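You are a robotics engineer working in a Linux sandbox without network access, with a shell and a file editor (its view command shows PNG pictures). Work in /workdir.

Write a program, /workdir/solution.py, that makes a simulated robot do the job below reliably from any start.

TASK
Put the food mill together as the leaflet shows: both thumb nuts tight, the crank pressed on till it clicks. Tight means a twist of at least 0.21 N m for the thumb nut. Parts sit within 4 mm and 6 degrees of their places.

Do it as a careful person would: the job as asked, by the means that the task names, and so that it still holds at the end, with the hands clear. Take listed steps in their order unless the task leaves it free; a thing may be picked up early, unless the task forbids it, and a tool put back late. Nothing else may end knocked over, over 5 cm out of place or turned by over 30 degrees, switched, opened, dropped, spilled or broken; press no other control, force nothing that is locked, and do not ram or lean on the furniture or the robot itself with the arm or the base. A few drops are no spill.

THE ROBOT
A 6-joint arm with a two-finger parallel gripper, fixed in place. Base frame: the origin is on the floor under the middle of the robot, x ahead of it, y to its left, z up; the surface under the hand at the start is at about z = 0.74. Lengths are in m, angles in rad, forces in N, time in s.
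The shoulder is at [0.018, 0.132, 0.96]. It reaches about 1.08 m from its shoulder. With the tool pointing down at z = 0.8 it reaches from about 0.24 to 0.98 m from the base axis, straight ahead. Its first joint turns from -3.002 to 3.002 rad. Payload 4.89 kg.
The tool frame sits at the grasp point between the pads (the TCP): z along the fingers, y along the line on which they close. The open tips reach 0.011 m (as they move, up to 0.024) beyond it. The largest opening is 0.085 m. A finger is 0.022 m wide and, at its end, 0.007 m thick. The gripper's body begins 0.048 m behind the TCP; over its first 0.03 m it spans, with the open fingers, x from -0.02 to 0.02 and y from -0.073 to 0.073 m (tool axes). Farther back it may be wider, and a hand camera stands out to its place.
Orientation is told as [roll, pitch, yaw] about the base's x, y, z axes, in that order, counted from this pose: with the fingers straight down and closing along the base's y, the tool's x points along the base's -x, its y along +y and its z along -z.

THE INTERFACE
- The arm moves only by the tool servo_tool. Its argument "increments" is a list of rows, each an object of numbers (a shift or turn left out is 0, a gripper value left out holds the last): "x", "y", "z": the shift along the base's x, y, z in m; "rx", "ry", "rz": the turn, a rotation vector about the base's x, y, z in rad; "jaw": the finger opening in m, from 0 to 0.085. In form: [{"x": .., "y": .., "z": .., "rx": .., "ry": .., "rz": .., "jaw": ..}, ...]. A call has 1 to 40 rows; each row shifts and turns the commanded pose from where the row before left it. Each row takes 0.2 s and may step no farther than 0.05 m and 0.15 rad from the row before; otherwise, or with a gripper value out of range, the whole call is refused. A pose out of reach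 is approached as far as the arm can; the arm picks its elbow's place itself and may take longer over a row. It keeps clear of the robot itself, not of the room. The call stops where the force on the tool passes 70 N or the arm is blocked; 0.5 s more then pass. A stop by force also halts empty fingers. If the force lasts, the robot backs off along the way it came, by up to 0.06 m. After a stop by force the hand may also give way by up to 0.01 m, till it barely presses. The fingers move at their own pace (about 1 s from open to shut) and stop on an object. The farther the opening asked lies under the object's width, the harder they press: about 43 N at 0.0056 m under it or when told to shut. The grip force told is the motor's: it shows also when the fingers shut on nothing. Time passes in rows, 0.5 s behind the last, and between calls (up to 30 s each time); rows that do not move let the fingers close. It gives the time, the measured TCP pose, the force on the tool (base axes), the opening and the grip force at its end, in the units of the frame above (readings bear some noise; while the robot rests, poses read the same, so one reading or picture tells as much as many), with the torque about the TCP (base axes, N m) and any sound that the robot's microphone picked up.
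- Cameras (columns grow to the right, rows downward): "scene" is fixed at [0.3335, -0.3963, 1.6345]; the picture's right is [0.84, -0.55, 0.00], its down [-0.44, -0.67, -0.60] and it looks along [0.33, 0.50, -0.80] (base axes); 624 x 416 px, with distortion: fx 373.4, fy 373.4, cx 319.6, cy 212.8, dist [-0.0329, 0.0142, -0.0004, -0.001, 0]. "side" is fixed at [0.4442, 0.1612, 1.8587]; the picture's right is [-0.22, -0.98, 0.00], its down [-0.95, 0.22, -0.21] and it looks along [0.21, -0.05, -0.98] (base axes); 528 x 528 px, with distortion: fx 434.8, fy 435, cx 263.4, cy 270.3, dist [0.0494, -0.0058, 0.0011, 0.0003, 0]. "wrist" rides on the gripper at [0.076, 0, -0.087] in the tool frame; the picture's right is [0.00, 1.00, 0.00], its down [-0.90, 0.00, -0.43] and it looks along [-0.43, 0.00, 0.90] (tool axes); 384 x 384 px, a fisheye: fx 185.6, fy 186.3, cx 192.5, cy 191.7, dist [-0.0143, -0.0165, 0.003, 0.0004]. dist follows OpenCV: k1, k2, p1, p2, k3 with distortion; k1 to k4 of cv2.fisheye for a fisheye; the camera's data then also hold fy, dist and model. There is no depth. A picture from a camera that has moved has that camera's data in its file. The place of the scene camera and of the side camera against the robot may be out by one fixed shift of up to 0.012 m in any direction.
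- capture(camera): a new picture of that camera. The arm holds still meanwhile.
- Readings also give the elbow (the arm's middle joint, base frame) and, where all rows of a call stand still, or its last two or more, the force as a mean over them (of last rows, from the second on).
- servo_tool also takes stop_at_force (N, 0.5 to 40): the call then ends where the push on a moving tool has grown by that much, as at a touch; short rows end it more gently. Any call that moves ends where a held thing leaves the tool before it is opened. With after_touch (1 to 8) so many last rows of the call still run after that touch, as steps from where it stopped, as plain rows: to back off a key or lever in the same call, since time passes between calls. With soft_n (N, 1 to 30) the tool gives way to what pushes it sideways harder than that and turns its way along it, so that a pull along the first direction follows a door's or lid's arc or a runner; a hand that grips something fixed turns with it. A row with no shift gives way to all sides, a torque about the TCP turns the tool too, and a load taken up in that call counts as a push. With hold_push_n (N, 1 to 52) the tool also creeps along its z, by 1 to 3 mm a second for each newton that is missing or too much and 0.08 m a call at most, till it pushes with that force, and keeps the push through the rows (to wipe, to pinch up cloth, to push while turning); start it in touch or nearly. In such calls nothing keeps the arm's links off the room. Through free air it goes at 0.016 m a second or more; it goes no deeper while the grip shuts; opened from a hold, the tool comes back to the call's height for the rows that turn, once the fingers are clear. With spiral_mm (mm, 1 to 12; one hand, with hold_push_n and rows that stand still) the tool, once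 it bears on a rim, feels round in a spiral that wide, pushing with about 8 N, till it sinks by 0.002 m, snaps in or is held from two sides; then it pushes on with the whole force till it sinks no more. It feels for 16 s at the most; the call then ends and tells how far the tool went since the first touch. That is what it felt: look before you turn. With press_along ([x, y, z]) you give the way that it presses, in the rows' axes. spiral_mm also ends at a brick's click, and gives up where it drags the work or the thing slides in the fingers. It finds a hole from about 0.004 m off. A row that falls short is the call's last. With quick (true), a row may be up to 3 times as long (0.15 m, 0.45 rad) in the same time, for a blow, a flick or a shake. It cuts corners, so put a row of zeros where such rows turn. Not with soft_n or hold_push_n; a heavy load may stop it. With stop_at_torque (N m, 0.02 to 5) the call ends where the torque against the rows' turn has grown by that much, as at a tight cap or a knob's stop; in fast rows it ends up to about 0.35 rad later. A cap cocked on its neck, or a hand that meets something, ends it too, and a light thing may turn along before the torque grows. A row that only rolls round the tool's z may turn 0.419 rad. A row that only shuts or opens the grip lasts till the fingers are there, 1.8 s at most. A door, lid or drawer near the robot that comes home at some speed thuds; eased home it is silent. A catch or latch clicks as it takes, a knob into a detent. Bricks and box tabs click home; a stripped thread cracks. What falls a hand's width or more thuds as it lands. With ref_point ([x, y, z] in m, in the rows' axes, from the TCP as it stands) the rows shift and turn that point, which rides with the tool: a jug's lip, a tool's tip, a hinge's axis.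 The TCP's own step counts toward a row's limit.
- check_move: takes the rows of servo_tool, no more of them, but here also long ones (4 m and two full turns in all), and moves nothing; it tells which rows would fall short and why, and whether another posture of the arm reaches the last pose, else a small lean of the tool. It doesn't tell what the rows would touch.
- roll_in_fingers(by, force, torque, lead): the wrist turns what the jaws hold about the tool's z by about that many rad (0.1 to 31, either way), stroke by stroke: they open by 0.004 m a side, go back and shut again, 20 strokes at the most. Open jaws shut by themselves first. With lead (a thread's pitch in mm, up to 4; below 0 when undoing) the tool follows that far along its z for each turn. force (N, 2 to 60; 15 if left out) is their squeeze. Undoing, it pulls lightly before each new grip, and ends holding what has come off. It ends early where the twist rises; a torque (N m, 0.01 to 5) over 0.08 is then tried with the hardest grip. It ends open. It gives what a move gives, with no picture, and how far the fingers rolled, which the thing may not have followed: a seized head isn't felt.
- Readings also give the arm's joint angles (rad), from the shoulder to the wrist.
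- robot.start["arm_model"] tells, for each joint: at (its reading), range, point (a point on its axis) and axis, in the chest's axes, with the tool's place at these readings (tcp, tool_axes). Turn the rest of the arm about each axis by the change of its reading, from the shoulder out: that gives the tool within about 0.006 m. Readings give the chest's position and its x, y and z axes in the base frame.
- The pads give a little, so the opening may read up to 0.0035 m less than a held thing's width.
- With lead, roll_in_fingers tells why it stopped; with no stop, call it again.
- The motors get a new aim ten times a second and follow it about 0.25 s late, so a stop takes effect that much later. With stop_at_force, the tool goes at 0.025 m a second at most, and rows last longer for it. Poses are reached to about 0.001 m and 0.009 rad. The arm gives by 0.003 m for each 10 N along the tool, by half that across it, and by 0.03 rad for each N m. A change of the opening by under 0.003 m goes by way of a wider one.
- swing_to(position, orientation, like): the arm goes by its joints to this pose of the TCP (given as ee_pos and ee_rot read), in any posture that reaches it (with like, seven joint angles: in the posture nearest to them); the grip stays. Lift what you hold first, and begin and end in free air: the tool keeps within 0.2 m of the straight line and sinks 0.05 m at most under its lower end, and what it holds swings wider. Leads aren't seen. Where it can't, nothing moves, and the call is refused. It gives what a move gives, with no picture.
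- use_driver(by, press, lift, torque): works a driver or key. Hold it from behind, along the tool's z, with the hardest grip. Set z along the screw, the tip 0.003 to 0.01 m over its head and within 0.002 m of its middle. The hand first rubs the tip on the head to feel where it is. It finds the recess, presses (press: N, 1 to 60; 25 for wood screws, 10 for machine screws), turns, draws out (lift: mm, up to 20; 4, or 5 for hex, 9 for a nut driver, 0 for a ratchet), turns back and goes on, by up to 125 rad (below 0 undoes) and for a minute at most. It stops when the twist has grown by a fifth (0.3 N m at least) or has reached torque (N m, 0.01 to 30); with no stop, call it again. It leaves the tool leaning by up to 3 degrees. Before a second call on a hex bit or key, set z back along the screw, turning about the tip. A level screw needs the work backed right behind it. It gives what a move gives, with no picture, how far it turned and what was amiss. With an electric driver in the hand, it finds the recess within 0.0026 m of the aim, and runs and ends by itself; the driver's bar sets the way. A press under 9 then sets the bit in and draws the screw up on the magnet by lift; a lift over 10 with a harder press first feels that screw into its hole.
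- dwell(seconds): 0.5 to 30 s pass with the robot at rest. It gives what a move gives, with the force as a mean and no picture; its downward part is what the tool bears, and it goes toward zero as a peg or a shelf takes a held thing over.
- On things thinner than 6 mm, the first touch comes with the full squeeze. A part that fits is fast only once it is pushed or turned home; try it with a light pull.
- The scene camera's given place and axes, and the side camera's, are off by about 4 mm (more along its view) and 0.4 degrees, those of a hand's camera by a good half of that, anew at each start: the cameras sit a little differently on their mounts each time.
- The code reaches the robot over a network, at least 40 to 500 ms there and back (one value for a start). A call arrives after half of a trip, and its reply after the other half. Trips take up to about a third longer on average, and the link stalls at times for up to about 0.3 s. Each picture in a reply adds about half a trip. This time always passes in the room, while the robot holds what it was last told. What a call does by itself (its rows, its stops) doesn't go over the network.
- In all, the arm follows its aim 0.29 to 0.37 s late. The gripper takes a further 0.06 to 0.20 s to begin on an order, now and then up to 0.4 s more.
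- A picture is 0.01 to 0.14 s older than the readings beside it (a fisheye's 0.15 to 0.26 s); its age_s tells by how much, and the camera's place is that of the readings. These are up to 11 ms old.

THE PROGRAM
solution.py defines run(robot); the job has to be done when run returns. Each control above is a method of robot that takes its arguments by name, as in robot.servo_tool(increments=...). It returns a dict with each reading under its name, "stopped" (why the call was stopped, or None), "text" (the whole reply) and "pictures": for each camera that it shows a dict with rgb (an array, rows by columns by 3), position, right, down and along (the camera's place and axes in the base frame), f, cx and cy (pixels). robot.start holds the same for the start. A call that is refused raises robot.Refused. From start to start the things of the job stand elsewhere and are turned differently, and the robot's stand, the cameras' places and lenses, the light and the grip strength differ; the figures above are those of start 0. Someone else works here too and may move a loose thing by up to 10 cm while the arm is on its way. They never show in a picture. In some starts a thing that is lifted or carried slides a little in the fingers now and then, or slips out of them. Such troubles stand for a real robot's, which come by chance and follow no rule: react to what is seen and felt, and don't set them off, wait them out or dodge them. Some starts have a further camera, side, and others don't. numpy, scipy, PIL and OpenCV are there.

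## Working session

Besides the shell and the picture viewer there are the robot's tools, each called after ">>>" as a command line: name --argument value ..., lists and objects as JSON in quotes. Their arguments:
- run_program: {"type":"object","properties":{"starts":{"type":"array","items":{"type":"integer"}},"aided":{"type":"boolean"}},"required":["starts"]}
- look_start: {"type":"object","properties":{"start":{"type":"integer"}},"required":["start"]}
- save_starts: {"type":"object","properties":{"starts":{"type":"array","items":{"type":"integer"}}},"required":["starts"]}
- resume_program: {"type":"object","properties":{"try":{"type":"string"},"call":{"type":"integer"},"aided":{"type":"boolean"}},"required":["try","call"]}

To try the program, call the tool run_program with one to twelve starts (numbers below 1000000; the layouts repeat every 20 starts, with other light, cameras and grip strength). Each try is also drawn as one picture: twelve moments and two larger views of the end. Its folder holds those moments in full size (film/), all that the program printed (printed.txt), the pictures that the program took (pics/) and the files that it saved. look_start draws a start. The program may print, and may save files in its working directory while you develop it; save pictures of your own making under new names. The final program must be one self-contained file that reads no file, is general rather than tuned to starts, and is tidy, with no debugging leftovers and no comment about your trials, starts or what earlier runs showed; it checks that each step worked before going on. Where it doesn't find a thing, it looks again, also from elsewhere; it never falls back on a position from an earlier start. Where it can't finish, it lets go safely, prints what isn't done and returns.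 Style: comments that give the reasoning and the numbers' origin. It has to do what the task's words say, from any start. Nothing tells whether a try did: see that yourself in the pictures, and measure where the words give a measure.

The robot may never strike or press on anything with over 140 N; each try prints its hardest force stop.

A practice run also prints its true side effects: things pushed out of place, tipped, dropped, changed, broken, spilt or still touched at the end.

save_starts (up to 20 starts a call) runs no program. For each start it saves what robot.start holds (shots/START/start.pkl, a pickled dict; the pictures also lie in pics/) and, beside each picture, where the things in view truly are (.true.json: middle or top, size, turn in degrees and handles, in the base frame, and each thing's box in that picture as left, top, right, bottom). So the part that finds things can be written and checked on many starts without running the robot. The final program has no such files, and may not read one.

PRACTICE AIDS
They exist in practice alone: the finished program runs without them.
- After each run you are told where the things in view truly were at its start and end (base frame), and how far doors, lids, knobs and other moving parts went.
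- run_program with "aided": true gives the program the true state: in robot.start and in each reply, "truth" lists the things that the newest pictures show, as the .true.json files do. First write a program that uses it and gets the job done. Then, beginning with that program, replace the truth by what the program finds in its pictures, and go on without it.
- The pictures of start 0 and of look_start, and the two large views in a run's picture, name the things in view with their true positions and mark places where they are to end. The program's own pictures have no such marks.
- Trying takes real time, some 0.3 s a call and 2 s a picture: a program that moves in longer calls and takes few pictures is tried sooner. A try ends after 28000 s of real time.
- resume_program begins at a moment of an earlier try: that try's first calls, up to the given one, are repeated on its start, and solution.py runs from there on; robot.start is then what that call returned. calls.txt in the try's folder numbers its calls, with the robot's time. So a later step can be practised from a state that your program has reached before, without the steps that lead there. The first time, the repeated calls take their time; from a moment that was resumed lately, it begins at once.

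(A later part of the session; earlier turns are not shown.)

```bash
cd /workdir && cat src/30_view.py src/65_eyes.py
```

```text
# ------------------------------------------------------------------ seeing

def sample(image, pixels, method=cv2.INTER_LINEAR):
    """The image's values at an n x m x 2 array of pixel positions."""
    return cv2.remap(image, np.ascontiguousarray(pixels, np.float32), None, method)


class View:
    """One picture with its camera. mount is the camera's true pose in its stated frame."""

    def __init__(self, picture, mount=None, hand=None, opening=None):
        self.picture, self.rgb, self.hand, self.opening = picture, picture['rgb'], hand, opening
        axes = np.column_stack([picture[k] for k in ('right', 'down', 'along')])
        self.stated = pose(picture['position'], Rotation.from_matrix(axes).as_matrix())
        self.mount = np.eye(4) if mount is None else mount
        self.focal = np.array([picture['f'], picture.get('fy', picture['f'])])
        self.middle = np.array([picture['cx'], picture['cy']])
        self.dist = np.array(picture.get('dist', np.zeros(5)), float)
        self.fisheye = picture.get('model') == 'fisheye'

        self.usable = np.zeros(self.rgb.shape[:2], np.uint8)
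        self.usable[3:-3, 3:-3] = 1
        if self.fisheye:
            rows, columns = np.indices(self.usable.shape)
            self.usable[np.hypot(columns - self.middle[0], rows - self.middle[1]) > self.middle.min() - 7] = 0
        if hand is not None:
            for corners in box_corners(hand_boxes(opening)[:-3]):
                self.cover(apply(hand, corners))
        # Lenses blur light, not pixel values, so edges are placed in linear light (power 2.2).
        # Their strength is judged in tones (power 0.7), so that edges on black parts count too.
        self.exposure = np.median(self.rgb[self.usable > 0].max(1))
        relative = np.float32((self.rgb + 4.0) / self.exposure)
        self.light_slopes, self.slopes = ([cv2.Scharr(image, -1, *order, scale=1 / 32) for order in ((1, 0), (0, 1))]
                                          for image in (relative ** 2.2, 100 * relative ** 0.7))
        self.chart = None
        self.load, self.screens = [], []   # (shape, pose) of what the hand holds and of other things in the way

    @property
    def frame(self):
        return self.stated @ self.mount

    @property
    def eye(self):
        return self.frame[:3, 3]

    def project(self, points):
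        x, y, z = np.moveaxis(apply(inverse(self.frame), points), -1, 0)
        k = self.dist
        if self.fisheye:
            r = np.hypot(x, y) + 1e-12
            t = np.arctan2(r, z)
            s = np.minimum(t * t, 2.0)
            gain = t * (1 + s * (k[0] + s * (k[1] + s * (k[2] + s * k[3])))) / r
            flat = [x * gain, y * gain]
        else:
            x, y = x / np.maximum(z, 1e-3), y / np.maximum(z, 1e-3)
            s = np.minimum(x * x + y * y, 2.0)
            gain = 1 + s * (k[0] + s * (k[1] + s * k[4]))
            flat = [x * gain + 2 * k[2] * x * y + k[3] * (s + 2 * x * x),
                    y * gain + 2 * k[3] * x * y + k[2] * (s + 2 * y * y)]
        return np.stack(flat, -1) * self.focal + self.middle

    def project_with_slope(self, points):
        """Pixels (n x 2) and how they move per metre along the base's axes (n x 3 x 2)."""
        pixels = self.project(points[:, None] + 1e-4 * np.eye(4, 3))
        return pixels[:, 3], (pixels[:, :3] - pixels[:, 3:]) / 1e-4

    def shows(self, pixels):
        columns, rows = np.moveaxis(np.round(pixels).astype(int), -1, 0)
        height, width = self.usable.shape
        return self.usable[rows.clip(0, height - 1), columns.clip(0, width - 1)] > 0

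    def unscreened(self, shape, points):
        """Which points of a shape are not behind another thing."""
        shown = np.ones(len(points), bool)
        for other, at in self.load + self.screens:
            if other is not shape:
                shown &= other.unhidden(apply(inverse(at), points), apply(inverse(at), self.eye))
        return shown

    def cover(self, points):
        """Rules out the pixels behind a convex thing, with 2 pixels to spare."""
        hull = cv2.convexHull(np.round(self.project(points)).astype(np.int32))
        cv2.fillConvexPoly(self.usable, hull, 0)
        cv2.polylines(self.usable, [hull], True, 0, 3)
        self.chart = None

    def paints(self, rgb):
        """How well colours suit each paint, from 0 to 1 along a last axis.

        The limits are log ratios, wide enough for the cameras' colour casts: wood
        has a red-to-blue ratio of 0.5 to 0.8 and steel one under 0.3, red paint
        a red-to-green ratio over 0.5, and black is half as bright as the room.
        """
        def ramp(values, none, full):
            return np.clip((values - none) / (full - none), 0, 1)

        red, green, blue = np.moveaxis(np.log((rgb.astype(np.float32) + 4) / np.float32(self.exposure)), -1, 0)
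        warmth, redness, light = red - blue, red - green, np.maximum(np.maximum(red, green), blue)
        grey = ramp(warmth, 0.55, 0.33) * ramp(redness, -0.2, -0.08)
        return np.stack([grey,
                         ramp(light, -0.15, -0.5) * ramp(abs(redness), 0.4, 0.22),
                         ramp(redness, 0.38, 0.55),
                         grey * ramp(light, -0.45, -0.05),
                         ramp(warmth, 0.35, 0.55) * ramp(redness, 0.6, 0.45),
                         ramp(redness, 0.6, 0.45) * ramp(redness, -0.25, -0.1)], -1)

    def charts(self):
        """Pictures, one under the other, of the nearness to an edge in 8 directions and of the paints."""
        if self.chart is None:
            strongest = np.hypot(*self.slopes).argmax(2)[..., None]
            dx, dy = (np.take_along_axis(s, strongest, 2)[..., 0] for s in self.slopes)
            edge = cv2.Canny(np.int16(dx * 50), np.int16(dy * 50), 45 * EDGE_GRAIN, 80 * EDGE_GRAIN, L2gradient=True)
            edge, direction = (edge > 0) & (self.usable > 0), np.arctan2(dx, -dy)
            layers = []
            for k in range(8):
                alike = edge & (abs(np.sin(direction - k * np.pi / 8)) < np.sin(22 * DEG))
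                layers.append(np.exp(-0.5 * (cv2.distanceTransform(np.uint8(~alike), cv2.DIST_L2, 3).clip(0, 20) / 2) ** 2))
            layers = np.concatenate([layers, np.moveaxis(self.paints(self.rgb), -1, 0)])
            layers[:, self.usable == 0] = UNSEEN
            self.chart = np.uint8(255 * np.vstack(layers))
        return self.chart

    def match_edges(self, shape, at, count, reach):
        """Pairs the model's outline with the picture's edges within about reach pixels.

        Gives for each outline point its place, the pixels it moves across the edge
        per metre, the way to the edge in pixels, and the edge's clearness (0 to 1).
        """
        points, along = shape.outline(apply(inverse(at), self.eye), count)
        points, along = apply(at, points), along @ at[:3, :3].T
        pixels, slope = self.project_with_slope(points)
        shown = self.shows(pixels) & self.unscreened(shape, points)
        points, along, pixels, slope = points[shown], along[shown], pixels[shown], slope[shown]
        if not len(points):
            return points, points, np.zeros(0), np.zeros(0)
        tangent = unit(np.einsum('nk,nkd->nd', along, slope))
        normal = tangent[:, ::-1] * (1, -1)
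        steps = np.arange(-np.ceil(2.2 * reach) - 1, np.ceil(2.2 * reach) + 1.1, 0.5)
        line = pixels[:, None] + steps[:, None] * normal[:, None]
        light, tone = (np.stack([sample(s, line, cv2.INTER_CUBIC) for s in slopes], -1)
                       for slopes in (self.light_slopes, self.slopes))
        rise, across, lengthwise = (norm(np.einsum('nscd,nd->nsc', slopes, way))
                                    for slopes, way in ((light, normal), (tone, normal), (tone, tangent)))
        before, here, after = rise[:, :-2], rise[:, 1:-1], rise[:, 2:]
        peak = (here > before) & (here >= after) & self.shows(line[:, 1:-1])
        offset = steps[1:-1] + 0.25 * (after - before) / np.maximum(2 * here - before - after, 1e-9) * peak
        strength = np.maximum(across - 1.5 * lengthwise, 0)[:, 1:-1]
        clear = peak * strength ** 2 / (strength ** 2 + EDGE_GRAIN ** 2)
        best = (clear * strength ** 0.25 * np.exp(-0.5 * (offset / reach) ** 2)).argmax(1)
        each = np.arange(len(best))
        return points, np.einsum('nkd,nd->nk', slope, normal), offset[each, best], clear[each, best]


# Tone steps per pixel below this are mostly the camera's grain or the wood's figure.
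EDGE_GRAIN = 1.5
# A hidden point counts about as much as a chance match.
UNSEEN = 0.4
# How far a fit may leave its guess before that costs as much as a pixel: shifts, then turns.
FREE = np.r_[[0.01] * 3, [0.3] * 3]
LEVEL = np.r_[0.01, 0.01, 0.01, 1e-5, 1e-5, 0.3]
SLIDING = np.r_[0.01, 0.01, 1e-5, 1e-5, 1e-5, 0.3]
# Between the pads a part can slide along the tool's x and z, and pivot about its y.
PINCHED = np.r_[1.5 * MM, 0.3 * MM, 1 * MM, 0.02, 0.1, 0.03]


def nudged(at, about, step):
    return pose(about + step[:3]) @ spin(step[3:6]) @ pose(-about) @ at


def robust_step(matches, reach, prior, gone):
    """A least-squares step from (rows, misses, weights) triples; far misses count ever less."""
    rows, misses, weights = (np.concatenate(column) for column in zip(*matches))
    step = np.zeros(len(prior))
    for scale in reach * np.array([1, 0.7, 0.5, 0.5]):
        weighted = rows.T * (weights / (1 + ((misses - rows @ step) / scale) ** 2))
        step = np.linalg.solve(weighted @ rows + prior, weighted @ misses - prior @ gone)
    return step


def fit(shape, at, views, reaches=(4, 3, 2, 1.5, 1, 1), slack=FREE, count=260, pivot=None):
    """Moves a model till its outline lies on the edges of all views.

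    slack weighs the shift and turn from the guess, in the frame pivot (else at the
    model's centre, in its axes).
    """
    guess = at
    pivot = guess @ pose(shape.centre) if pivot is None else pivot
    axes = np.kron(np.eye(2), pivot[:3, :3].T) / slack[:, None]
    for reach in reaches:
        about = apply(at @ inverse(guess), pivot[:3, 3])
        matches = [(np.c_[slope, np.cross(points - about, slope)], miss, clear)
                   for points, slope, miss, clear in (view.match_edges(shape, at, count, reach) for view in views)]
        gone = np.r_[about - pivot[:3, 3], turn_vector(at[:3, :3] @ guess[:3, :3].T)]
        at = nudged(at, about, robust_step(matches, reach, axes.T @ axes, gone))
    return at


def fit_mount(shape, at, views):
    """Corrects the common mount of hand views in place, and gives the pose of a level model in them.

    The model, seen from far apart, tells how the camera is turned. The open pads,
    which stand out in the mean of all pictures, tell where it sits.
    """
    first, mount = views[0], views[0].mount
    mean = np.mean([view.rgb ** 2.2 for view in views], 0) ** (1 / 2.2)
    fingers = View(dict(first.picture, rgb=mean), mount)
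    # The model stays level; the mount is said to be off by some 2.5 mm and 0.25 degrees.
    prior = np.diag(np.r_[LEVEL, np.repeat([2.5 * MM, 0.25 * DEG], 3)] ** -2.0)
    for reach in (4, 3, 2, 2, 1.5, 1, 1, 1):
        matches = []
        for view in views + [fingers]:
            seen = (PadEdges(first.opening), first.hand) if view is fingers else (shape, at)
            points, slope, miss, clear = view.match_edges(*seen, 500, reach)
            rows = np.c_[slope, np.cross(points - at[:3, 3], slope)] * (view is not fingers)
            axes = view.frame[:3, :3]
            matches.append((np.c_[rows, -slope @ axes, -np.cross(points - view.eye, slope) @ axes], miss, clear))
        step = robust_step(matches, reach, prior, np.r_[np.zeros(6), mount[:3, 3], turn_vector(mount[:3, :3])])
        at = nudged(at, at[:3, 3], step)
        mount[:] = mount @ pose(step[6:9], turn(step[9:]))
    return at


def edge_agreement(shape, at, views, count=260):
    """The share of the outline that lies on an edge of the pictures, to about a pixel."""
    hits = [clear * np.exp(-0.5 * miss ** 2)
            for _, _, miss, clear in (view.match_edges(shape, at, count, 1) for view in views)]
    hits = np.concatenate(hits)
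    return hits.sum() / max(len(hits), 0.2 * count * len(views))


def paint_agreement(shape, at, views):
    """How well the pictures' colours suit the model's paints, from 0 to 1."""
    marks = [[UNSEEN]]
    for view in views:
        points, paints = shape.surface(apply(inverse(at), view.eye), 60)
        points = apply(at, points)
        pixels = view.project(points)
        if len(pixels):
            suits = view.paints(sample(view.rgb, pixels[None])[0])[np.arange(len(paints)), paints]
            marks.append(suits[view.shows(pixels) & view.unscreened(shape, points)])
    return np.concatenate(marks).mean()


def agreement(shape, at, views):
    return edge_agreement(shape, at, views) * paint_agreement(shape, at, views)


def nearest_views(views, point, count):
    """The views that show a point largest."""
    showing = [view for view in views if view.shows(view.project(point))]
    return sorted(showing, key=lambda view: norm(view.eye - point) / view.focal[0])[:count]


def scan(shape, rotations, centres, shifts, views):
    """Rough scores of a model for each rotation (with its centre) at each small shift."""
    edges = paints = 0
    shifts = np.c_[np.ones(len(shifts)), shifts].T.astype(np.float32)
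    for view in views:
        # Directions of view are rounded to some 11 degrees, so that few sketches are needed.
        directions = np.round(5 * np.einsum('aij,ai->aj', rotations, unit(view.eye - centres))).astype(int)
        sketch = np.array([shape.sketch(tuple(d)) for d in directions.tolist()])
        points = (sketch[..., :3] - shape.centre) @ rotations.transpose(0, 2, 1) + centres[:, None]
        along = (sketch[..., 3:6] @ rotations.transpose(0, 2, 1)).reshape(-1, 3)
        pixels, slope = view.project_with_slope(points.reshape(-1, 3))
        du, dv = np.einsum('nk,nkd->dn', along, slope)
        layer = (np.round(np.arctan2(dv, du) / (np.pi / 8)) % 8).reshape(len(sketch), -1)
        layer[:, SKETCH_EDGES:] = 8 + sketch[:, SKETCH_EDGES:, 6]
        u, v = (np.c_[pixels[:, k], slope[..., k]].astype(np.float32) @ shifts for k in (0, 1))
        height = view.rgb.shape[0]
        v = v.clip(0, height - 1) + np.float32(height * layer.reshape(-1, 1))
        marks = cv2.remap(view.charts(), u, v, cv2.INTER_NEAREST, borderMode=cv2.BORDER_REPLICATE)
        marks = marks.reshape(len(sketch), -1, shifts.shape[1])
        edges = edges + marks[:, :SKETCH_EDGES].sum(1, dtype=np.uint16) / SKETCH_EDGES
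        paints = paints + marks[:, SKETCH_EDGES:].sum(1, dtype=np.uint16) / SKETCH_SPOTS
    return edges * paints / (255 * len(views)) ** 2


TILE = 0.06


def lattice(half, step, heights=(0.0,)):
    """Points a step apart on a level square about the origin."""
    line = np.arange(-half + step / 2, half, step)
    return np.array(list(itertools.product(line, line, heights)))


def search(shape, rotations, tiles, views, tries=40, slack=FREE):
    """Finds a model that rests, in one of the rotations, on one of the tiles.

    All places are scored roughly, and the most promising are fitted.
    Gives (agreement, pose) pairs, the best first.
    """
    shifts = lattice(TILE / 2, 5 * MM)
    heights = -((shape.corners - shape.centre) @ rotations[:, 2].T).min(0)
    # Each tile gives a lead for each attitude, or for each 24 of its headings.
    attitudes = np.split(np.arange(len(rotations)), 1 + np.flatnonzero(norm(np.diff(rotations[:, 2], axis=0)) > 1e-6))
    batches = [same[first:first + 24] for same in attitudes for first in range(0, len(same), 24)]
    leads = []
    for tile in tiles:
        near = nearest_views(views, tile + Z * heights[0], 3)
        for batch in batches if near else []:
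            centres = tile + heights[batch, None] * Z
            scores = scan(shape, rotations[batch], centres, shifts, near)
            k, shift = np.unravel_index(scores.argmax(), scores.shape)
            # A place that few views show matches by chance more easily.
            leads.append((scores[k, shift] * (0.7 + 0.1 * len(near)),
                          pose(centres[k] + shifts[shift], rotations[batch][k]) @ pose(-shape.centre)))
    found = []
    for _, at in sorted(leads, key=lambda lead: -lead[0])[:tries]:
        near = nearest_views(views, apply(at, shape.centre), 4)
        if near:
            at = fit(shape, at, near, (3, 3, 2, 2, 1.5, 1, 1), slack, 160)
            found.append((agreement(shape, at, near) * min(1, 0.6 + 0.2 * len(near)), at))
    return sorted(found, key=lambda lead: -lead[0])



# ----------------------------------------------------------------- looking

class Eyes(Bench):
    """Finds things with the hand camera."""

    def look(self):
        """A picture of the hand camera that knows what the hand holds."""
        view = self.arm.look()
        if self.held:
            view.load = [(self.held.shape, self.arm.pose @ self.hold)]
        return view

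    def look_from(self, hands):
        """Pictures from those of the poses that the arm can come near to."""
        views = []
        for hand in hands:
            hand = self.within_reach(hand, self.relief())
            if hand is not None:
                self.travel(hand, jaw=None if self.held else OPEN)
                views.append(self.look())
        if not views:
            raise Setback('no place to look from is within reach')
        return views

    def find_table(self):
        """Finds the leaflet. It stands at the back of the table, in the middle, and so gives the table's frame."""
        arm = self.arm
        views = [View(arm.robot.start['pictures']['scene'])]
        # The scene camera is aimed at the work, so it tells roughly in which direction to look.
        eye, along = views[0].eye, views[0].frame[:3, 2]
        ahead = arm.outward(eye + along * (self.level - eye[2]) / along[2])
        tiles = lattice(1.2, TILE, (self.level,))
        tiles = tiles[(tiles @ ahead > 0.45) & (norm(tiles[:, :2]) < 1.15)] + arm.base
        facing = LEAFLET.usual[LEAFLET.usual[:, :, 0] @ ahead > np.cos(50 * DEG)]
        for bearing in (0, -25, 25, None):
            for score, at in self.leads(self.leaflet, facing, tiles, views, 20):
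                if score > (PRESENT if bearing is None else LIKELY):
                    self.leaflet.at, self.table = at, pose((*at[:2, 3], 0), at[:3, :3])
                    return
            if bearing is not None:
                lookout = arm.base + turn(Z * bearing * DEG) @ ahead * 0.45 + Z * (self.level + OVERVIEW)
                views = self.look_from([arm.upright(lookout)]) + [arm.look('scene')]
        raise Setback('the leaflet is not to be seen')

    def survey(self, stagger):
        """Pictures of the whole table, in two rows that keep well away from the walls at its ends."""
        spots = [(-0.27, y) for y in (0.3, 0.07, -0.16, -0.39)] + [(-0.05, y) for y in (-0.39, -0.18, 0.05, 0.28)]
        if apply(inverse(self.table), self.arm.aim[:3, 3])[1] < 0:
            spots = spots[3::-1] + spots[:3:-1]
        lookouts = apply(self.table, [(x - abs(stagger), y + stagger, self.level + OVERVIEW) for x, y in spots])
        views = self.look_from([self.arm.upright(lookout) for lookout in lookouts])
        self.leaflet.at = fit(LEAFLET.shape, self.leaflet.at, views, (12, 8, 6, 4, 3, 2, 1), LEVEL)
        # The leaflet's drawings must not be taken for the parts.
        for view in views:
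            view.cover(apply(self.leaflet.at, LEAFLET.shape.corners))
        return views

    def table_tiles(self):
        """Places all over the table, at a height between its top and that of the boards."""
        tiles = lattice(0.6, TILE, (self.level + BOARD / 2,))
        return apply(self.table, tiles[(tiles[:, 0] > -0.58) & (tiles[:, 0] < BACK_WALL)])

    def leads(self, thing, rotations, tiles, views, tries=40):
        """(agreement, pose) matches for a thing, the best first, where no other thing is."""
        others, found = cKDTree(self.obstacles(but=thing)), []
        for view in views:
            view.screens = []
        for score, at in search(thing.shape, rotations, tiles, views, tries, FREE if thing in self.parts else LEVEL):
            skin = apply(at, thing.shape.skin)
            overlap = np.mean(others.query(skin, distance_upper_bound=3 * MM)[0] < 3 * MM)
            if overlap < 0.3 and skin[:, 2].min() > self.level - 0.03 and self.off_walls(skin, HOUSING).any():
                found.append((score, at))
        return found

    def take_stock(self, stagger):
        """Surveys the table, notes the likely place of everything, and calibrates the hand camera."""
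        if self.table is None:
            self.find_table()
        things = [self.mill] + self.parts
        for thing in things:
            thing.at = None
        views = self.survey(stagger)
        for thing in things:
            for score, at in self.leads(thing, thing.kind.usual, self.table_tiles(), views)[:1]:
                note(thing.name, score, at[:3, 3])
                if score > (PRESENT if thing is self.mill else LIKELY):
                    thing.at = at
        if self.mill.at is None:
            raise Setback('the stand is not to be seen')
        self.calibrate(views)

    def calibrate(self, far_views):
        """Finds how the hand camera sits on its mount, from pictures of the stand all round."""
        stand, centre = self.mill, self.mill.centre
        views = self.look_from([self.arm.upright(centre, yaw * DEG) @ spin(Y * lean * DEG) @ pose((-0.03, 0, -0.14))
                                for yaw, lean in ((-140, 15), (-70, -15), (0, -20), (70, 20), (140, -15))])
        if not self.find_near(stand, centre, views):
            raise Setback('the stand is no longer there')
        unmoved = norm(stand.centre - centre) < 8 * MM
        stand.at = fit_mount(stand.shape, stand.at, views + far_views if unmoved else views)
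        note('mount', self.arm.mount[:3, 3], turn_vector(self.arm.mount[:3, :3]), 'stand', stand.at[:3, 3], unmoved, [round(edge_agreement(stand.shape, stand.at, [view]), 2) for view in views])
        if min(edge_agreement(stand.shape, stand.at, [view]) for view in views) < PRESENT:
            self.arm.mount = np.eye(4)
            raise Setback('the pictures of the stand do not agree')
        self.level = stand.at[2, 3]

    def views_round(self, centre, radius, yaw=0.0):
        """Three close pictures of a place from different sides, with the hand turned about as yaw says.

        The camera is 76 mm from the TCP; the fingers hide nothing that lies right under it.
        """
        side, relief, options = 0.06 + 0.3 * radius, self.relief(), []
        for tried in np.arange(-135, 136, 45) * DEG:
            over = self.arm.upright(centre + Z * (0.07 + 0.5 * radius), tried)
            wanted = [over @ pose((x - 0.075, y, 0)) for x, y in ((0, side), (side, 0), (0, -side))]
            hands = [self.within_reach(hand, relief) for hand in wanted]
            shifts = sum(1 if b is None else gap(a, b)[0] for a, b in zip(wanted, hands))
            options.append((shifts + 0.01 * abs(tried - yaw), wanted))
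        hands = min(options, key=lambda option: option[0])[1]
        nearer_first = gap(self.arm.aim, hands[0])[0] < gap(self.arm.aim, hands[2])[0]
        return self.look_from(hands if nearer_first else hands[::-1])

    def screened(self, views, thing, centre):
        """The views, told of the other things near a place, which may hide a part of this one."""
        for view in views:
            view.screens = [(other.shape, other.at) for other in self.placed(but=thing)
                            if norm(other.centre - centre) < other.shape.radius + 0.12]
        return views

    def find_near(self, thing, centre, views):
        """Looks for a thing, in any attitude, within 18 cm of a place. Tells whether it is found."""
        for half, tries in ((TILE, 12), (3 * TILE, 30)):
            tiles = lattice(half, TILE) + (*centre[:2], self.level + BOARD / 2)
            if thing is not self.mill:
                # Over the stand, a part may have come to lie at any height.
                over = tiles[(abs(apply(inverse(self.mill.at), tiles)[:, :2]) < (0.13, 0.09)).all(1)]
                tiles = np.vstack([tiles] + [over + Z * height for height in np.arange(0.015, TALLEST, 0.015)])
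            leads = [(thing.kind.odds(at) * agreement(thing.shape, at, self.screened(views, thing, at[:3, 3])), at)
                     for _, at in self.leads(thing, thing.kind.anyhow, tiles, views, tries)[:6]]
            note('  near', thing.name, [(round(s, 2), at[:3, 3].round(4).tolist(), round(tilt_of(at) / DEG)) for s, at in sorted(leads, key=lambda l: -l[0])[:2]])
            score, at = max(leads, key=lambda lead: lead[0], default=(0, None))
            if score > (PRESENT if thing is self.mill else SURE):
                thing.at = at
                return True
        return False

    def likely_places(self, thing):
        """Where to look for a thing: twice at its last place, then at the best matches of new surveys."""
        if thing.at is not None:
            yield from [thing.centre] * 2
        for stagger in (0.05, -0.08):
            tried = []
            for _, at in self.leads(thing, thing.kind.anyhow, self.table_tiles(), self.survey(stagger), 60):
                centre = apply(at, thing.shape.centre)
                if len(tried) < 4 and all(norm(centre - other) > 0.05 for other in tried):
                    tried.append(centre)
                    yield centre

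    def locate(self, thing):
        """Measures a thing's pose from close by, and gives the pictures."""
        for centre, yaw in zip(self.likely_places(thing), itertools.cycle((0, 90 * DEG, -90 * DEG))):
            for _ in range(3):
                views = self.views_round(centre, thing.shape.radius, yaw)
                if not self.find_near(thing, centre, views):
                    break
                if norm(thing.centre - centre) < 0.03:
                    return views
                centre = thing.centre
            if thing is not self.mill:
                thing.at = None
        raise Setback(f'the {thing.name} is not to be seen')
```

```bash
cd /workdir && cat src/70_hands.py src/80_job.py; cat dev/spy.py dev/build.sh dev/rolls.py
```

```text
# ---------------------------------------------------------------- handling

# The last stretch to a part, which is gone slowly and ends at a touch.
HOVER = 0.055
STEEPEST = 65 * DEG


class Hands(Eyes):
    """Picks parts up and sets them down."""

    def __init__(self, robot):
        super().__init__(robot)
        self.grasp = self.picked_at = None
        self.free_spots = []

    def effort(self, hands, opening, points):
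        """A cost for passing through these poses: tight gaps, a lean and a wound-up wrist count against them."""
        room, lean = 1.0, angle_between(hands[0][:3, 2], -Z)
        for hand in hands:
            room = min(room, self.clearance(hand, opening, points)) if lean < STEEPEST else 0
            if room < 1 * MM:
                return np.inf
        return 0.015 / (room + 0.002) + lean + 0.3 * abs(self.arm.solve(hands[0])[5])

    def grasps_for(self, part):
        """The (cost, grasp) pairs that can be reached where the part lies, the best first."""
        points, options = self.obstacles(), []
        misses = [miss @ spin(Z * flip) for miss in part.misses for flip in (0, np.pi)]
        for grasp in part.kind.grasps:
            hand = part.at @ grasp.hand
            cost = self.effort([hand @ pose(Z * -back) for back in (0, 0.03, HOVER)], grasp.opening, points)
            # What stopped the fingers once, a board's edge or a dish's rim, would stop a like grasp too.
            cost += sum(2 * np.exp(-norm(np.divide(gap(hand, miss), (0.04, 0.7))) ** 2) for miss in misses)
            options.append((cost + grasp.cost, grasp))
        return sorted((option for option in options if option[0] < np.inf), key=lambda option: option[0])

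    def best_place(self, part, places, hold, opening, limit=np.inf):
        """The least cost under the limit, and its place (else None), for setting down a part held thus."""
        points, best = self.obstacles(but=part), (limit, None)
        for place in places:
            hand = place @ inverse(hold)
            if angle_between(hand[:3, 2], -Z) < best[0]:
                way = [hand, hand @ pose(Z * -HOVER), raised(hand, 0.04), raised(hand, 0.08)]
                best = min(best, (self.effort(way, opening, points), place), key=lambda option: option[0])
        return best

    def best_grasp(self, part, places):
        """The grasp that best suits both where the part lies and one of the places, or None."""
        least, best = np.inf, None
        for cost, grasp in self.grasps_for(part):
            more, place = self.best_place(part, places, inverse(grasp.hand), grasp.opening, least - cost)
            if place is not None:
                least, best = cost + more, grasp
        note('  grasp', least, best and part.kind.grasps.index(best), best and round(angle_between((part.at @ best.hand)[:3, 2], -Z) / DEG))
        return best

    def spare_places(self, part, upright):
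        """Poses for a small part where a larger one stood level, and where nothing lies now.

        It stands upright, or lies with its top toward the robot, from where a leaning hand can stand it up.
        """
        shape, points, places = part.shape, self.obstacles(but=part), []
        axis = part.at[:3, 2]
        on_side = turn(-Z * heading(axis)) @ swing(axis, axis * (1, 1, 0)) @ part.at[:3, :3]
        for spot in self.free_spots:
            if shape.radius < 0.07 and norm((points - spot)[:, :2]).min() > shape.radius + 0.02:
                facing = [turn(Z * (heading(self.arm.base - spot) + off * DEG)) @ on_side for off in (-45, 0, 45)]
                for rotation in lying((part.kind.rest, 0, 12)) if upright else facing:
                    # A leaning finger may touch down up to 4 mm before the part does.
                    foot = rotation @ shape.centre * (1, 1, 0) + Z * ((shape.corners @ rotation[2]).min() - 4 * MM)
                    places.append(pose(spot - foot, rotation))
        return places

    def recheck(self, part, views):
        """Adds a picture from where the hand is, which must still show the part in its place."""
        views += self.screened([self.look()], part, part.centre)
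        at = fit(part.shape, part.at, views, (2, 1.5, 1, 1))
        note('  hover', at[:3, 3], round(tilt_of(at) / DEG, 1), round(agreement(part.shape, at, views[-1:]), 2), mark(part, at, self))
        if agreement(part.shape, at, views[-1:]) < PRESENT:
            raise Setback(f'the {part.name} is no longer where it was')
        part.at = at

    def pick(self, part, grasp, views):
        arm, self.grasp = self.arm, grasp
        self.travel(part.at @ grasp.hand @ pose(Z * -HOVER), jaw=grasp.opening)
        part.misses.append(part.at @ grasp.hand)
        self.recheck(part, views)
        hand = part.at @ grasp.hand
        if not arm.feel(hand, 4, 0.03):
            arm.move(arm.aim @ pose(Z * -1.2 * MM), rest=REST)
        self.recheck(part, views)
        # A shallow grip is put up with only when others have failed.
        if gap(arm.aim, hand)[0] > min(1 + 2 * len(part.misses), 8) * MM:
            raise Setback(f'the fingers met something at the {part.name}')
        arm.grip(0)
        self.held, self.hold, self.picked_at = part, inverse(arm.pose) @ part.at, arm.aim
        self.hold[1, 3] -= apply(self.hold, grasp.tips)[1]
        self.check_grip()
        arm.feel(raised(arm.aim, 0.035), 12)
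        if gap(arm.aim, self.picked_at)[0] < 0.01:
            self.let_go()
            raise Setback(f'the {part.name} does not lift')
        self.regard()
        part.misses.clear()
        if part.kind in (BOWL, HOPPER, DISC) and tilt_of(part.at) < 3 * DEG:
            self.free_spots.append(part.at[:3, 3])

    def gripping(self):
        """Whether the opening suits the held part; the pads give by up to 3.5 mm."""
        return abs(self.arm.opening - self.grasp.width) < min(4 * MM, 0.65 * self.grasp.width)

    def check_grip(self):
        if not self.gripping():
            raise Setback(f'the {self.held.name} is not in the fingers as it should be')

    def regard(self):
        """Measures how the part sits in the fingers, and gives the picture."""
        self.check_grip()
        view, shape, hand = self.look(), self.held.shape, self.arm.pose
        count, pivot = int(np.clip(5 * shape.radius / MM, 90, 600)), hand @ pose(Z * 0.015)
        before = hand @ self.hold

        def merit(at):
            # One picture leaves some freedom; the part is taken to have moved no more than it shows.
            shift, angle = gap(pivot, at @ inverse(before) @ pivot)
            return edge_agreement(shape, at, [view], count) - min(0.15, 15 * shift + 0.6 * angle)

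        def fitted(at):
            return fit(shape, at, [view], (4, 3, 2, 2, 1.5, 1, 1), PINCHED, count, pivot)

        best = max(before, fitted(before), key=merit)
        wide = merit(best) < SURE
        if merit(best) < SURE:
            slides = itertools.product((-6, 0, 6), (-3, 2, 7), (-24, -16, -9, -4, 0, 4, 9, 16, 24))
            starts = [pivot @ pose((x * MM, 0, z * MM), turn(Y * angle * DEG)) @ inverse(pivot) @ before
                      for x, z, angle in slides]
            best = max(best, fitted(max(map(fitted, starts), key=merit)), key=merit)
        note('  hold', (1e3 * apply(inverse(pivot) @ best @ inverse(before), pivot[:3, 3])).round(1), (hand[:3, :3].T @ turn_vector(best[:3, :3] @ before[:3, :3].T) / DEG).round(1), 'edge %.2f -> %.2f' % (merit(before), edge_agreement(shape, best, [view], count)), 'WIDE' * int(wide), mark(self.held, best, self))
        self.hold = inverse(hand) @ best
        view.load = [(shape, best)]
        return view

    def let_go(self):
        arm, part = self.arm, self.held
        part.at, self.held = arm.pose @ self.hold, None
        arm.grip(self.grasp.opening)
        arm.feel(arm.aim @ pose(Z * -0.045), 8, 0.03)

    def put_aside(self, upright=True):
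        """Sets the held part on a free spot, or else puts it back where it was taken from."""
        part, hand = self.held, self.picked_at
        _, place = self.best_place(part, self.spare_places(part, upright), self.hold, self.grasp.opening)
        if place is not None:
            hand = place @ inverse(self.hold)
        self.travel(raised(hand, 0.035))
        self.check_grip()
        self.arm.feel(raised(hand, -0.015), 3, 2 * MM)
        self.let_go()

    def back_off(self):
        """After a setback: notes where a lost part should lie, and draws the hand clear."""
        arm, part = self.arm, self.held
        arm.follow([], rest=2 * REST)
        if part and not self.gripping():
            part.at, self.held = arm.pose @ self.hold, None
            part.at = raised(part.at, self.level - part.skin[:, 2].min())
            arm.grip(max(self.grasp.opening, arm.opening + 0.01))
        arm.feel(raised(arm.aim, HOVER) if self.held else arm.aim @ pose(Z * -HOVER), 12, 0.03)


# -------------------------------------------------------------- assembling

# The studs are M8. The twist asked for is well over the task's 0.21 N m, as the wrist also feels the pads rub.
PITCH, TWIST = 1.25, 0.3


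class Seat:
    """Where a part belongs on the stand, and how it gets there (all given in mm).

    gates are the (hole, thing, peg) triples that must meet on the way: a hole is a
    point of the part, a peg one of the other thing, and play the room between them.
    A part that is fastened stops proud of its place till then. One that is not
    guided could lie off the middle.
    """

    def __init__(self, middle, gates=(), play=1.0, yaws=range(0, 360, 20), guided=True, fasten=None, proud=0):
        self.middle, self.play, self.proud = np.multiply(middle, MM), play * MM, proud * MM
        self.places = [pose(self.middle, turn(Z * yaw * DEG)) for yaw in yaws]
        self.gates = [(np.multiply(hole, MM), thing, np.multiply(peg, MM)) for hole, thing, peg in gates]
        self.guided, self.fasten = guided, fasten


class Job(Hands):
    """Puts the parts on the stand."""

    def seats(self):
        """The seats in the leaflet's order. The heights are those of the parts stacked on the stand's plate."""
        _, _, disc, rotor = self.parts[:4]
        origin, posts, lengthwise = (0, 0, 0), (-POST_X, POST_X), (0, 180)
        shaft = [(origin, rotor, (0, 0, SHAFT_TOP))]

        def studs(height):
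            return [((x, 0, height), self.mill, (x, 0, STUD_TOP)) for x in posts]

        return [Seat((0, 0, 14), guided=False),
                Seat((0, 0, 70), studs(EAR_HEIGHT), yaws=lengthwise),
                Seat((0, 0, 74.5), guided=False),
                Seat((0, 0, 79), [(origin, disc, (0, 0, BOSS_TOP))], 0.8, guided=False),
                Seat((0, 0, 135), shaft + studs(0), yaws=lengthwise),
                *(Seat((x, 0, 145), [(origin, self.mill, (x, 0, STUD_TOP))], 0.7, fasten=self.tighten, proud=7.5)
                  for x in posts),
                Seat((0, 0, 164.5), shaft, 0.8, lengthwise, fasten=self.press, proud=4)]

    def places(self, seat):
        return [self.mill.at @ place for place in seat.places]

    def on_seat(self, part, seat, proud):
        """Whether a part sits in its place, or up to proud over it, with some of the task's 4 mm and 6 degrees to spare."""
        off = apply(inverse(self.mill.at), part.at[:3, 3]) - seat.middle
        # The lean of a part as small as a nut can't be told so closely; its stud keeps it upright.
        upright = tilt_of(part.at) < max(4.5 * DEG, 3 * MM / part.shape.radius)
        return upright and norm(off[:2]) < (3.8 if seat.guided else 2.8) * MM and -3 * MM < off[2] < proud + 3 * MM

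    def fetch(self, part, seat, views):
        """Picks a part up so that it can be put on. If no grasp suits both, it is stood up first, at need by stages."""
        for _ in range(3):
            grasp = self.best_grasp(part, self.places(seat))
            if grasp:
                return self.pick(part, grasp, views)
            for upright in (True, False):
                grasp = self.best_grasp(part, self.spare_places(part, upright))
                if grasp:
                    break
            else:
                break
            self.pick(part, grasp, views)
            self.put_aside(upright)
            views = self.locate(part)
        raise Setback(f'the {part.name} cannot be gripped as it lies')

    def sight_mill(self, views):
        """Corrects the place of the mill; looks for it if it has been moved."""
        mill = self.mill
        at = fit(mill.shape, mill.at, self.screened(views, mill, mill.centre), (3, 2, 1.5, 1, 1), SLIDING, 900)
        note('  mill', (1e3 * (at[:3, 3] - mill.at[:3, 3])).round(1), round(heading((at @ inverse(mill.at))[:3, 0]) / DEG, 2), 'edge %.2f' % edge_agreement(mill.shape, at, views, 900), mark(mill, at, self))
        if edge_agreement(mill.shape, at, views, 900) < PRESENT:
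            self.locate(mill)
            raise Setback('the stand was not where it had been')
        mill.at = at

    def pairs(self, seat, place):
        """The holes, and the pegs that meet them, in the frame of the part at its place."""
        holes = np.array([hole for hole, _, _ in seat.gates])
        pegs = np.array([apply(inverse(place) @ self.mill.at @ thing.seated, peg) for _, thing, peg in seat.gates])
        return holes[abs(holes[:, 0] - pegs[:, :1]).argmin(1)], pegs

    def bring(self, seat):
        """Carries the part over the mill, and down to 9 mm over the first thing it will meet. Gives its place."""
        part, mill = self.held, self.mill
        _, place = self.best_place(part, self.places(seat), self.hold, self.grasp.opening)
        if place is None:
            self.put_aside()
            raise Setback(f'the {part.name} had to be gripped anew')
        low = 9 * MM
        if seat.gates:
            holes, pegs = self.pairs(seat, place)
            low += (pegs - holes)[:, 2].max()
        high = max(low + 0.02, mill.skin[:, 2].max() + HEADROOM - place[2, 3])
        on_mill = inverse(mill.at) @ place
        self.travel(raised(place, high) @ inverse(self.hold))
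        self.sight_mill([self.regard()])
        if not self.arm.feel(raised(mill.at @ on_mill, low) @ inverse(self.hold), 4, 0.03):
            raise Setback(f'the {part.name} met something over its place')
        self.sight_mill([self.regard()])
        return mill.at @ on_mill

    def thread(self, seat, place):
        """Feels the holes over their pegs, with light touches from above.

        Many guesses are kept of what the pictures got wrong (x, y, yaw). Each touch
        rules some out, and the next try suits the most that are left. A part with
        two outer holes is held 2 degrees aslant, so that they go on one by one.
        """
        arm = self.arm
        holes, pegs = self.pairs(seat, place)
        middle, long = holes.mean(0), len(holes) > 1
        slant = pose(middle) @ spin(Y * 2 * DEG * np.sign(self.hold[0, 0]) * long) @ pose(-middle)
        heights = (pegs - apply(slant, holes))[:, 2]
        order = np.argsort(-heights)
        holes, pegs, heights = holes[order], pegs[order], heights[order]
        # The robot's own spiral pushes with 8 N, which would lever a part out of true unless it is held at the hole.
        spiral = norm(holes - self.grasp.tips).max() < 0.02

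        guesses = np.random.default_rng(0).standard_t(4, (2000, 3)) * (0.7 * MM, 0.7 * MM, 0.4 * DEG * long)
        guesses[0] = 0
        errors = guesses[:, None, :2] + guesses[:, None, 2:] * np.cross(Z, holes)[:, :2]
        suits = np.float32(norm(errors[:400, None] - errors).max(-1) < seat.play)
        odds, guess, gate = np.ones(len(guesses)), guesses[0], 0
        for _ in range(4 if spiral else 25):
            shift = (pegs[gate] - holes[gate])[:2] - guess[:2]
            hand = place @ pose((*shift, 0), turn(-Z * guess[2])) @ slant @ inverse(self.hold)
            arm.move(raised(hand, heights[gate] + 3 * MM), 0.01, rest=REST)
            if not arm.feel(raised(hand, heights[-1] - 6 * MM), 2, MM) and spiral:
                arm.follow([], rest=3, hold_push_n=5, spiral_mm=4, press_along=[0, 0, -1])
                arm.reset_aim()
            self.regard()
            misses = apply(inverse(place) @ arm.pose @ self.hold, holes) - pegs
            note('  peck', (1e3 * misses).round(1).tolist(), (1e3 * guess).round(1))
            if misses[:, 2].max() < -3.5 * MM:
                arm.move(arm.aim @ self.hold @ inverse(slant) @ inverse(self.hold), MM)
                return
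            gate = abs(misses[:, 2]).argmin()
            inside = norm(misses[:, :2] + errors) < seat.play
            odds *= np.where(inside[:, gate], 0.15, 1)
            if long and gate == len(holes) - 1:
                odds *= np.where(inside[:, gate - 1], 1, 0.3)
            guess = guesses[(suits @ odds).argmax()]
        raise Setback(f'the {self.held.name} did not go on')

    def lower(self, seat, place):
        """Lowers the part till it bears in its place."""
        arm = self.arm

        def off():
            return (arm.pose @ self.hold - place)[:3, 3]

        for force in range(3, 10):
            arm.feel(raised(arm.aim, -off()[2] - 4 * MM), force, 1.5 * MM)
            self.regard()
            note('  down', (1e3 * off()).round(1), round(tilt_of(arm.pose @ self.hold) / DEG, 1), arm.force, arm.torque)
            if off()[2] < seat.proud + 3 * MM:
                break
            # It binds on a peg: the hand gives way about as far as the arm and the pads are bent.
            arm.move(nudged(arm.aim, arm.aim[:3, 3], np.r_[0.25 * MM * arm.force[:2], MM, 0, 0, 0.03 * arm.torque[2]]))
        else:
            raise Setback(f'the {self.held.name} does not go down')
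        for _ in range(4):
            if seat.guided or norm(off()[:2]) < 0.8 * MM:
                break
            arm.feel(pose((place - arm.aim @ self.hold)[:3, 3] * (1, 1, 0) + Z * 0.3 * MM) @ arm.aim, 3)
            note('  centre', (1e3 * off()).round(1))

    def inspect(self, part, seat, proud):
        """Checks by sight, with the hand away, that the part sits in its place."""
        views = self.views_round(part.centre, part.shape.radius)
        self.sight_mill(views)
        at = fit(part.shape, part.at, self.screened(views, part, part.centre))
        note('PLACED', part.name, (1e3 * apply(inverse(self.mill.at), at[:3, 3])).round(1), round(tilt_of(at) / DEG, 1), 'edge %.2f' % edge_agreement(part.shape, at, views), mark(part, at, self))
        if edge_agreement(part.shape, at, views) < LIKELY:
            raise Setback(f'the {part.name} is not where it was put')
        part.at = at
        if not self.on_seat(part, seat, proud):
            raise Setback(f'the {part.name} does not sit right')

    def reach_over(self, point, opening):
        """Brings the upright fingers over a point, with room to roll. Gives the pose with their tips at it."""
        points = self.obstacles()
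        hands = [self.arm.upright(point + Z * tip_reach(opening), yaw * DEG) for yaw in range(-90, 91, 30)]
        hand = min(hands, key=lambda hand: self.effort(
            [raised(hand, 0.02) @ spin(Z * roll) for roll in (0, -1, 1)], opening, points))
        self.travel(raised(hand, 0.03), jaw=opening)
        return hand

    def tighten(self, nut, seat):
        """Screws the nut down, two turns at a time, till a fresh grip can't turn it with the full twist either."""
        # The tips start 5.5 mm over the bar, and follow the thread down by 2.5 mm.
        hand = self.reach_over(apply(self.mill.at, seat.middle + Z * 5.5 * MM), 0.04)
        for _ in range(8):
            if not self.arm.feel(hand, 5, 0.03):
                raise Setback(f'the fingers met something at the {nut.name}')
            rolled, tight = self.arm.roll(4 * np.pi, force=15, torque=TWIST, lead=PITCH)
            if tight and rolled < 0.3:
                self.arm.move(raised(self.arm.aim, 0.04))
                return
        raise Setback(f'the {nut.name} does not get tight')

    def press(self, crank, _seat):
        """Presses on the crank's hub with the shut finger tips, harder each time, till its click is heard."""
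        hand = self.reach_over(apply(crank.at, Z * HUB_TOP * MM), 0)
        for force in (15, 25, 40):
            self.arm.feel(raised(hand, -0.04), force, 2 * MM)
            self.arm.move(raised(hand, 0.02))
            if 'snap' in self.arm.sounds or 'click' in self.arm.sounds:
                return
        raise Setback('the crank does not click')

    def put_on(self, part, seat):
        """Takes one part from wherever it is to its place, and makes it a piece of the mill."""
        if not self.held:
            views = self.locate(part)
            if not self.on_seat(part, seat, seat.proud):
                self.fetch(part, seat, views)
        if self.held:
            place = self.bring(seat)
            if seat.gates:
                self.thread(seat, place)
            self.lower(seat, place)
            self.let_go()
            self.inspect(part, seat, seat.proud)
        if seat.fasten:
            seat.fasten(part, seat)
            part.at = raised(part.at, apply(self.mill.at, seat.middle)[2] - part.at[2, 3])
            self.inspect(part, seat, 0)
        part.seated, part.at = inverse(self.mill.at) @ part.at, None
        self.mill.shape = joined([(self.mill.shape, pose()), (part.shape, part.seated)])

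    def persist(self, step, attempts):
        """Tries a step, which is told the number of the attempt, till it works."""
        for attempt in range(attempts):
            try:
                return step(attempt)
            except (Setback, self.arm.robot.Refused) as setback:
                print(f'Setback: {setback}.')
                self.back_off()
        raise Setback(f'{attempts} attempts have failed')

    def assemble(self):
        self.persist(lambda attempt: self.take_stock(0.03 * attempt), 3)
        for part, seat in zip(self.parts, self.seats()):
            def step(attempt):
                if self.held and attempt % 3 == 2:
                    self.put_aside()
                self.put_on(part, seat)

            self.arm.sounds = ''
            note('PART', part.name, dump(self))
            self.persist(step, 12)
            print(f'The {part.name} is on.')

    def withdraw(self):
        """Sets down whatever is in the fingers, and takes the hand up and away from the work."""
        try:
            if self.held:
                self.put_aside()
            if self.mill.at is not None:
                spots = apply(self.table, [(-0.4, y, self.level + OVERVIEW + 0.05) for y in (-0.3, 0.3)])
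                self.look_from([self.arm.upright(spots[norm(spots - self.mill.centre).argmax()])])
        except Setback as setback:
            print(f'The hand could not be taken away: {setback}.')
            if self.held:
                self.arm.feel(raised(self.arm.aim, -CEILING), 3)
                self.let_go()


def run(robot):
    job = Job(robot)
    try:
        job.assemble()
        print('The food mill is together: both thumb nuts are tight and the crank has clicked on.')
    except Setback as setback:
        left = ', '.join(part.name for part in job.parts if part.seated is None)
        print(f'Given up, as {setback}. Not done: {left}.')
    job.withdraw()

import pickle as _pk, time as _time, traceback as _tb
np.set_printoptions(precision=4, suppress=True, linewidth=200, legacy='1.25')
_USUAL = ('time_s', 'ee_pos', 'ee_rot', 'wrist_force', 'ft_torque', 'grip_width', 'grasp_force', 'joint angles', 'elbow', 'joints allow', 'chest ', 'taken', 'mean force')
_log = open('log.txt', 'w')
import builtins as _b
def log(*a): _b.print(*a, file=_log, flush=True)
print = log
class Spy:
    def __init__(s, robot):
        s.r = robot; s.start = robot.start; s.Refused = robot.Refused; s.last = robot.start; s.n = 0; s.shots = []; s.tag = ''
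    def __getattr__(s, name):
        def call(**kw):
            d = getattr(s.r, name)(**kw); s.n += 1
            if 'ee_pos' in d: s.last = d
            for c, p in d['pictures'].items():
                l = s.last
                s.shots.append(dict(p, cam=c, n=s.n, tag=s.tag, p=np.array(l['ee_pos']), R=Rotation.from_euler('xyz', l['ee_rot']).as_matrix() @ FINGERS_DOWN, jaw=l['grip_width'], truth=d.get('truth')))
            a = {k: v for k, v in kw.items() if k != 'increments'}
            if 'increments' in kw:
                a['n'] = len(kw['increments']); a['d'] = [round(sum(r.get(k, 0) for r in kw['increments']) * 1e3, 1) for k in 'xyz']
                if 'jaw' in kw['increments'][0]: a['jaw'] = round(kw['increments'][0]['jaw'], 4)
            log(f'#{s.n}', name[:5], a, *([d['time_s'], d['ee_pos'], 'F', d['wrist_force'], d.get('mean force', ''), 'T', d['ft_torque'], 'w', d['grip_width'], d['grasp_force']] if 'ee_pos' in d else []),
                ' | '.join(l for l in d['text'].split('\n') if not l.startswith(_USUAL)))
            return d
        return call
_run = run
def run(robot):
    global SPY
    SPY = Spy(robot); t = _time.process_time()
    try: _run(SPY)
    except BaseException: log(_tb.format_exc()); _b.print('EXC', _tb.format_exc().splitlines()[-1])
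    finally:
        _pk.dump(SPY.shots, open('shots.pkl', 'wb')); log('cpu', _time.process_time() - t)
note = log
def mark(thing, at, b):
    L = [(thing.name, at)] + ([(p.name, at @ p.seated) for p in b.parts if p.seated is not None] if thing is b.mill else [])
    SPY.shots[-1].setdefault('fits', []).extend(L); SPY.shots[-1]['mount'] = b.arm.mount.copy(); return ''
def dump(b):
    T = [b.leaflet, b.mill] + b.parts
    _pk.dump(dict(mount=b.arm.mount, level=b.level, table=b.table, things=[(t.at, t.seated) for t in T], aim=b.arm.aim, start=SPY.start, spots=b.free_spots), open(f'state{SPY.n}.pkl', 'wb')); return f'STATE {SPY.n}'
def resume(path):
    """makes the program go on from a dumped state"""
    d = _pk.load(open(path, 'rb')); init = Job.__init__; put = Job.put_on
    def make(b, robot):
        now = robot.start; robot.start = d['start']; init(b, robot); b.arm.read(now); b.arm.aim = d['aim']; b.arm.readings = 8
        b.arm.mount = d['mount']; b.level = d['level']; b.table = d['table']; b.free_spots = d['spots']; robot.n = int(path.split('state')[-1][:-4])
        for t, (at, seated) in zip([b.leaflet, b.mill] + b.parts, d['things']):
            t.at, t.seated = at, seated
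            if seated is not None and t is not b.mill: b.mill.shape = joined([(b.mill.shape, pose()), (t.shape, seated)])
    Job.__init__ = make; Job.take_stock = lambda *a: None; Job.put_on = lambda b, p, s: p.seated is None and put(b, p, s)
#!/bin/bash
# build.sh [extra python line]
cd /workdir; (cat src/*.py dev/spy.py; echo "$1") > solution.py; python3 -m py_compile solution.py && echo built
import glob,re,sys
for f in sorted(glob.glob(f'/workdir/runs/{sys.argv[1]}/log.txt')):
    o=[]
    for l in open(f):
        if ' roll_ ' in l: o.append('%.2f'%float(re.search(r'rolled: ([-\d.]+)',l).group(1))+('T' if 'torque asked' in l else '?' if 'stopped' in l else ''))
        if 'nut is on' in l: o.append('|')
    print(f.split('/')[-2],*o)
```

```bash
cd /workdir && python3 dev/rolls.py '022_*'; ls runs/022_start53; grep -n ' roll_ ' runs/022_start53/log.txt | cut -c1-400; tail -5 runs/022_start53/calls.txt; grep STATE runs/022_start53/log.txt; cat runs/022_start53/printed.txt | head -40
```

```text
022_start40 12.57 12.57 12.57 0.14T | 12.57 12.57 12.57 0.89T 0.00T |
022_start41 12.57 12.57 12.57 0.33T 0.14T | 12.57 12.57 12.57 0.16T |
022_start43 12.57 12.57 12.57 0.33T 0.02T | 12.57 12.57 12.57 0.16T |
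022_start44 12.57 12.57 12.57 0.87T 0.14T | 12.57 12.57 12.57 0.31T 0.37T 0.72T 0.00T |
022_start46 12.57 12.57 12.57 0.14T | 12.57 12.57 12.57 0.31T 0.87T 0.00T |
022_start48 12.57 12.57 12.57 0.63T 0.02T | 12.57 12.57 12.57 0.68T 0.91T 0.00T |
022_start50 12.57 12.57 12.57 0.33T 0.59T 0.00T | 12.57 12.57 12.57 0.91T 0.02T |
022_start51 12.57 12.57 12.57 0.14T | 12.57 12.57 12.57 0.31T 0.59T 0.72T 3.14T 0.00T |
022_start52 12.57 12.57 12.57 0.16T | 12.57 12.57 12.57 0.33T 0.73T 0.79T 3.00T 0.00T |
022_start53 12.57 12.57 12.57 0.16T | 12.57 12.57 12.57 0.16T |
022_start56 12.57 12.57 12.57 0.33T 0.14T | 12.57 12.57 12.57 0.61T 0.16T |
022_start57 12.57 12.57 12.57 0.31T 0.14T | 12.57 12.57 12.57 0.31T 0.58T 0.00T |
calls.txt
film
film.png
log.txt
pics
printed.txt
shots.pkl
solution.py
state123.pkl
state193.pkl
state233.pkl
state26.pkl
state313.pkl
state363.pkl
state57.pkl
state93.pkl
450:#300 roll_ {'by': 12.566370614359172, 'force': 15, 'torque': 0.3, 'lead': 1.25} 562.3 [0.7864, -0.0099, 0.9116] F [-0.6, 0.4, 0.0] [0.01, 0.04, 0.11] T [-0.01, -0.03, 0.02] w 0.0414 0.1 fingers rolled: 12.566 | strokes: 6
452:#302 roll_ {'by': 12.566370614359172, 'force': 15, 'torque': 0.3, 'lead': 1.25} 615.4 [0.7873, -0.0102, 0.9114] F [-0.4, 0.9, 0.0] [0.17, -0.11, -0.13] T [0.0, 0.04, 0.01] w 0.0414 0.1 fingers rolled: 12.566 | strokes: 6
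454:#304 roll_ {'by': 12.566370614359172, 'force': 15, 'torque': 0.3, 'lead': 1.25} 668.3 [0.7868, -0.0097, 0.9109] F [-0.1, -0.4, -0.1] [-0.04, 0.19, -0.15] T [0.01, 0.0, -0.01] w 0.0414 0.1 fingers rolled: 12.566 | strokes: 6
456:#306 roll_ {'by': 12.566370614359172, 'force': 15, 'torque': 0.3, 'lead': 1.25} 682.5 [0.7867, -0.0098, 0.9126] F [-0.2, -0.5, 1.0] [0.03, 0.08, -0.08] T [-0.02, 0.02, -0.01] w 0.0414 0.0 fingers rolled: 0.157 | strokes: 2 | stopped: the twist at the wrist rose to the torque asked for
519:#350 roll_ {'by': 12.566370614359172, 'force': 15, 'torque': 0.3, 'lead': 1.25} 815.4 [0.6226, 0.0644, 0.9111] F [-0.4, 0.5, 0.1] [-0.16, 0.05, 0.01] T [-0.01, -0.01, -0.02] w 0.0416 0.1 fingers rolled: 12.566 | strokes: 6
521:#352 roll_ {'by': 12.566370614359172, 'force': 15, 'torque': 0.3, 'lead': 1.25} 867.9 [0.623, 0.0642, 0.9104] F [-0.1, 0.3, 0.8] [-0.1, -0.04, 0.02] T [-0.01, 0.01, -0.01] w 0.0416 0.1 fingers rolled: 12.566 | strokes: 6
523:#354 roll_ {'by': 12.566370614359172, 'force': 15, 'torque': 0.3, 'lead': 1.25} 921.3 [0.6229, 0.0641, 0.9113] F [0.1, -0.4, 0.8] [-0.02, 0.08, 0.17] T [-0.03, 0.01, -0.04] w 0.0416 0.1 fingers rolled: 12.566 | strokes: 6
525:#356 roll_ {'by': 12.566370614359172, 'force': 15, 'torque': 0.3, 'lead': 1.25} 935.2 [0.6216, 0.0654, 0.9137] F [0.6, 0.2, -0.9] [0.08, -0.11, -0.11] T [-0.03, -0.01, -0.02] w 0.0416 0.0 fingers rolled: 0.157 | strokes: 2 | stopped: the twist at the wrist rose to the torque asked for
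403 999.9 s capture
404 1001.8 s servo_tool
405 1001.9 s capture
406 1005.3 s servo_tool
407 1005.4 s capture
PART bowl STATE 26
PART hopper STATE 57
PART sieve disc STATE 93
PART rotor STATE 123
PART bridge bar STATE 193
PART thumb nut STATE 233
PART thumb nut STATE 313
PART crank STATE 363
```

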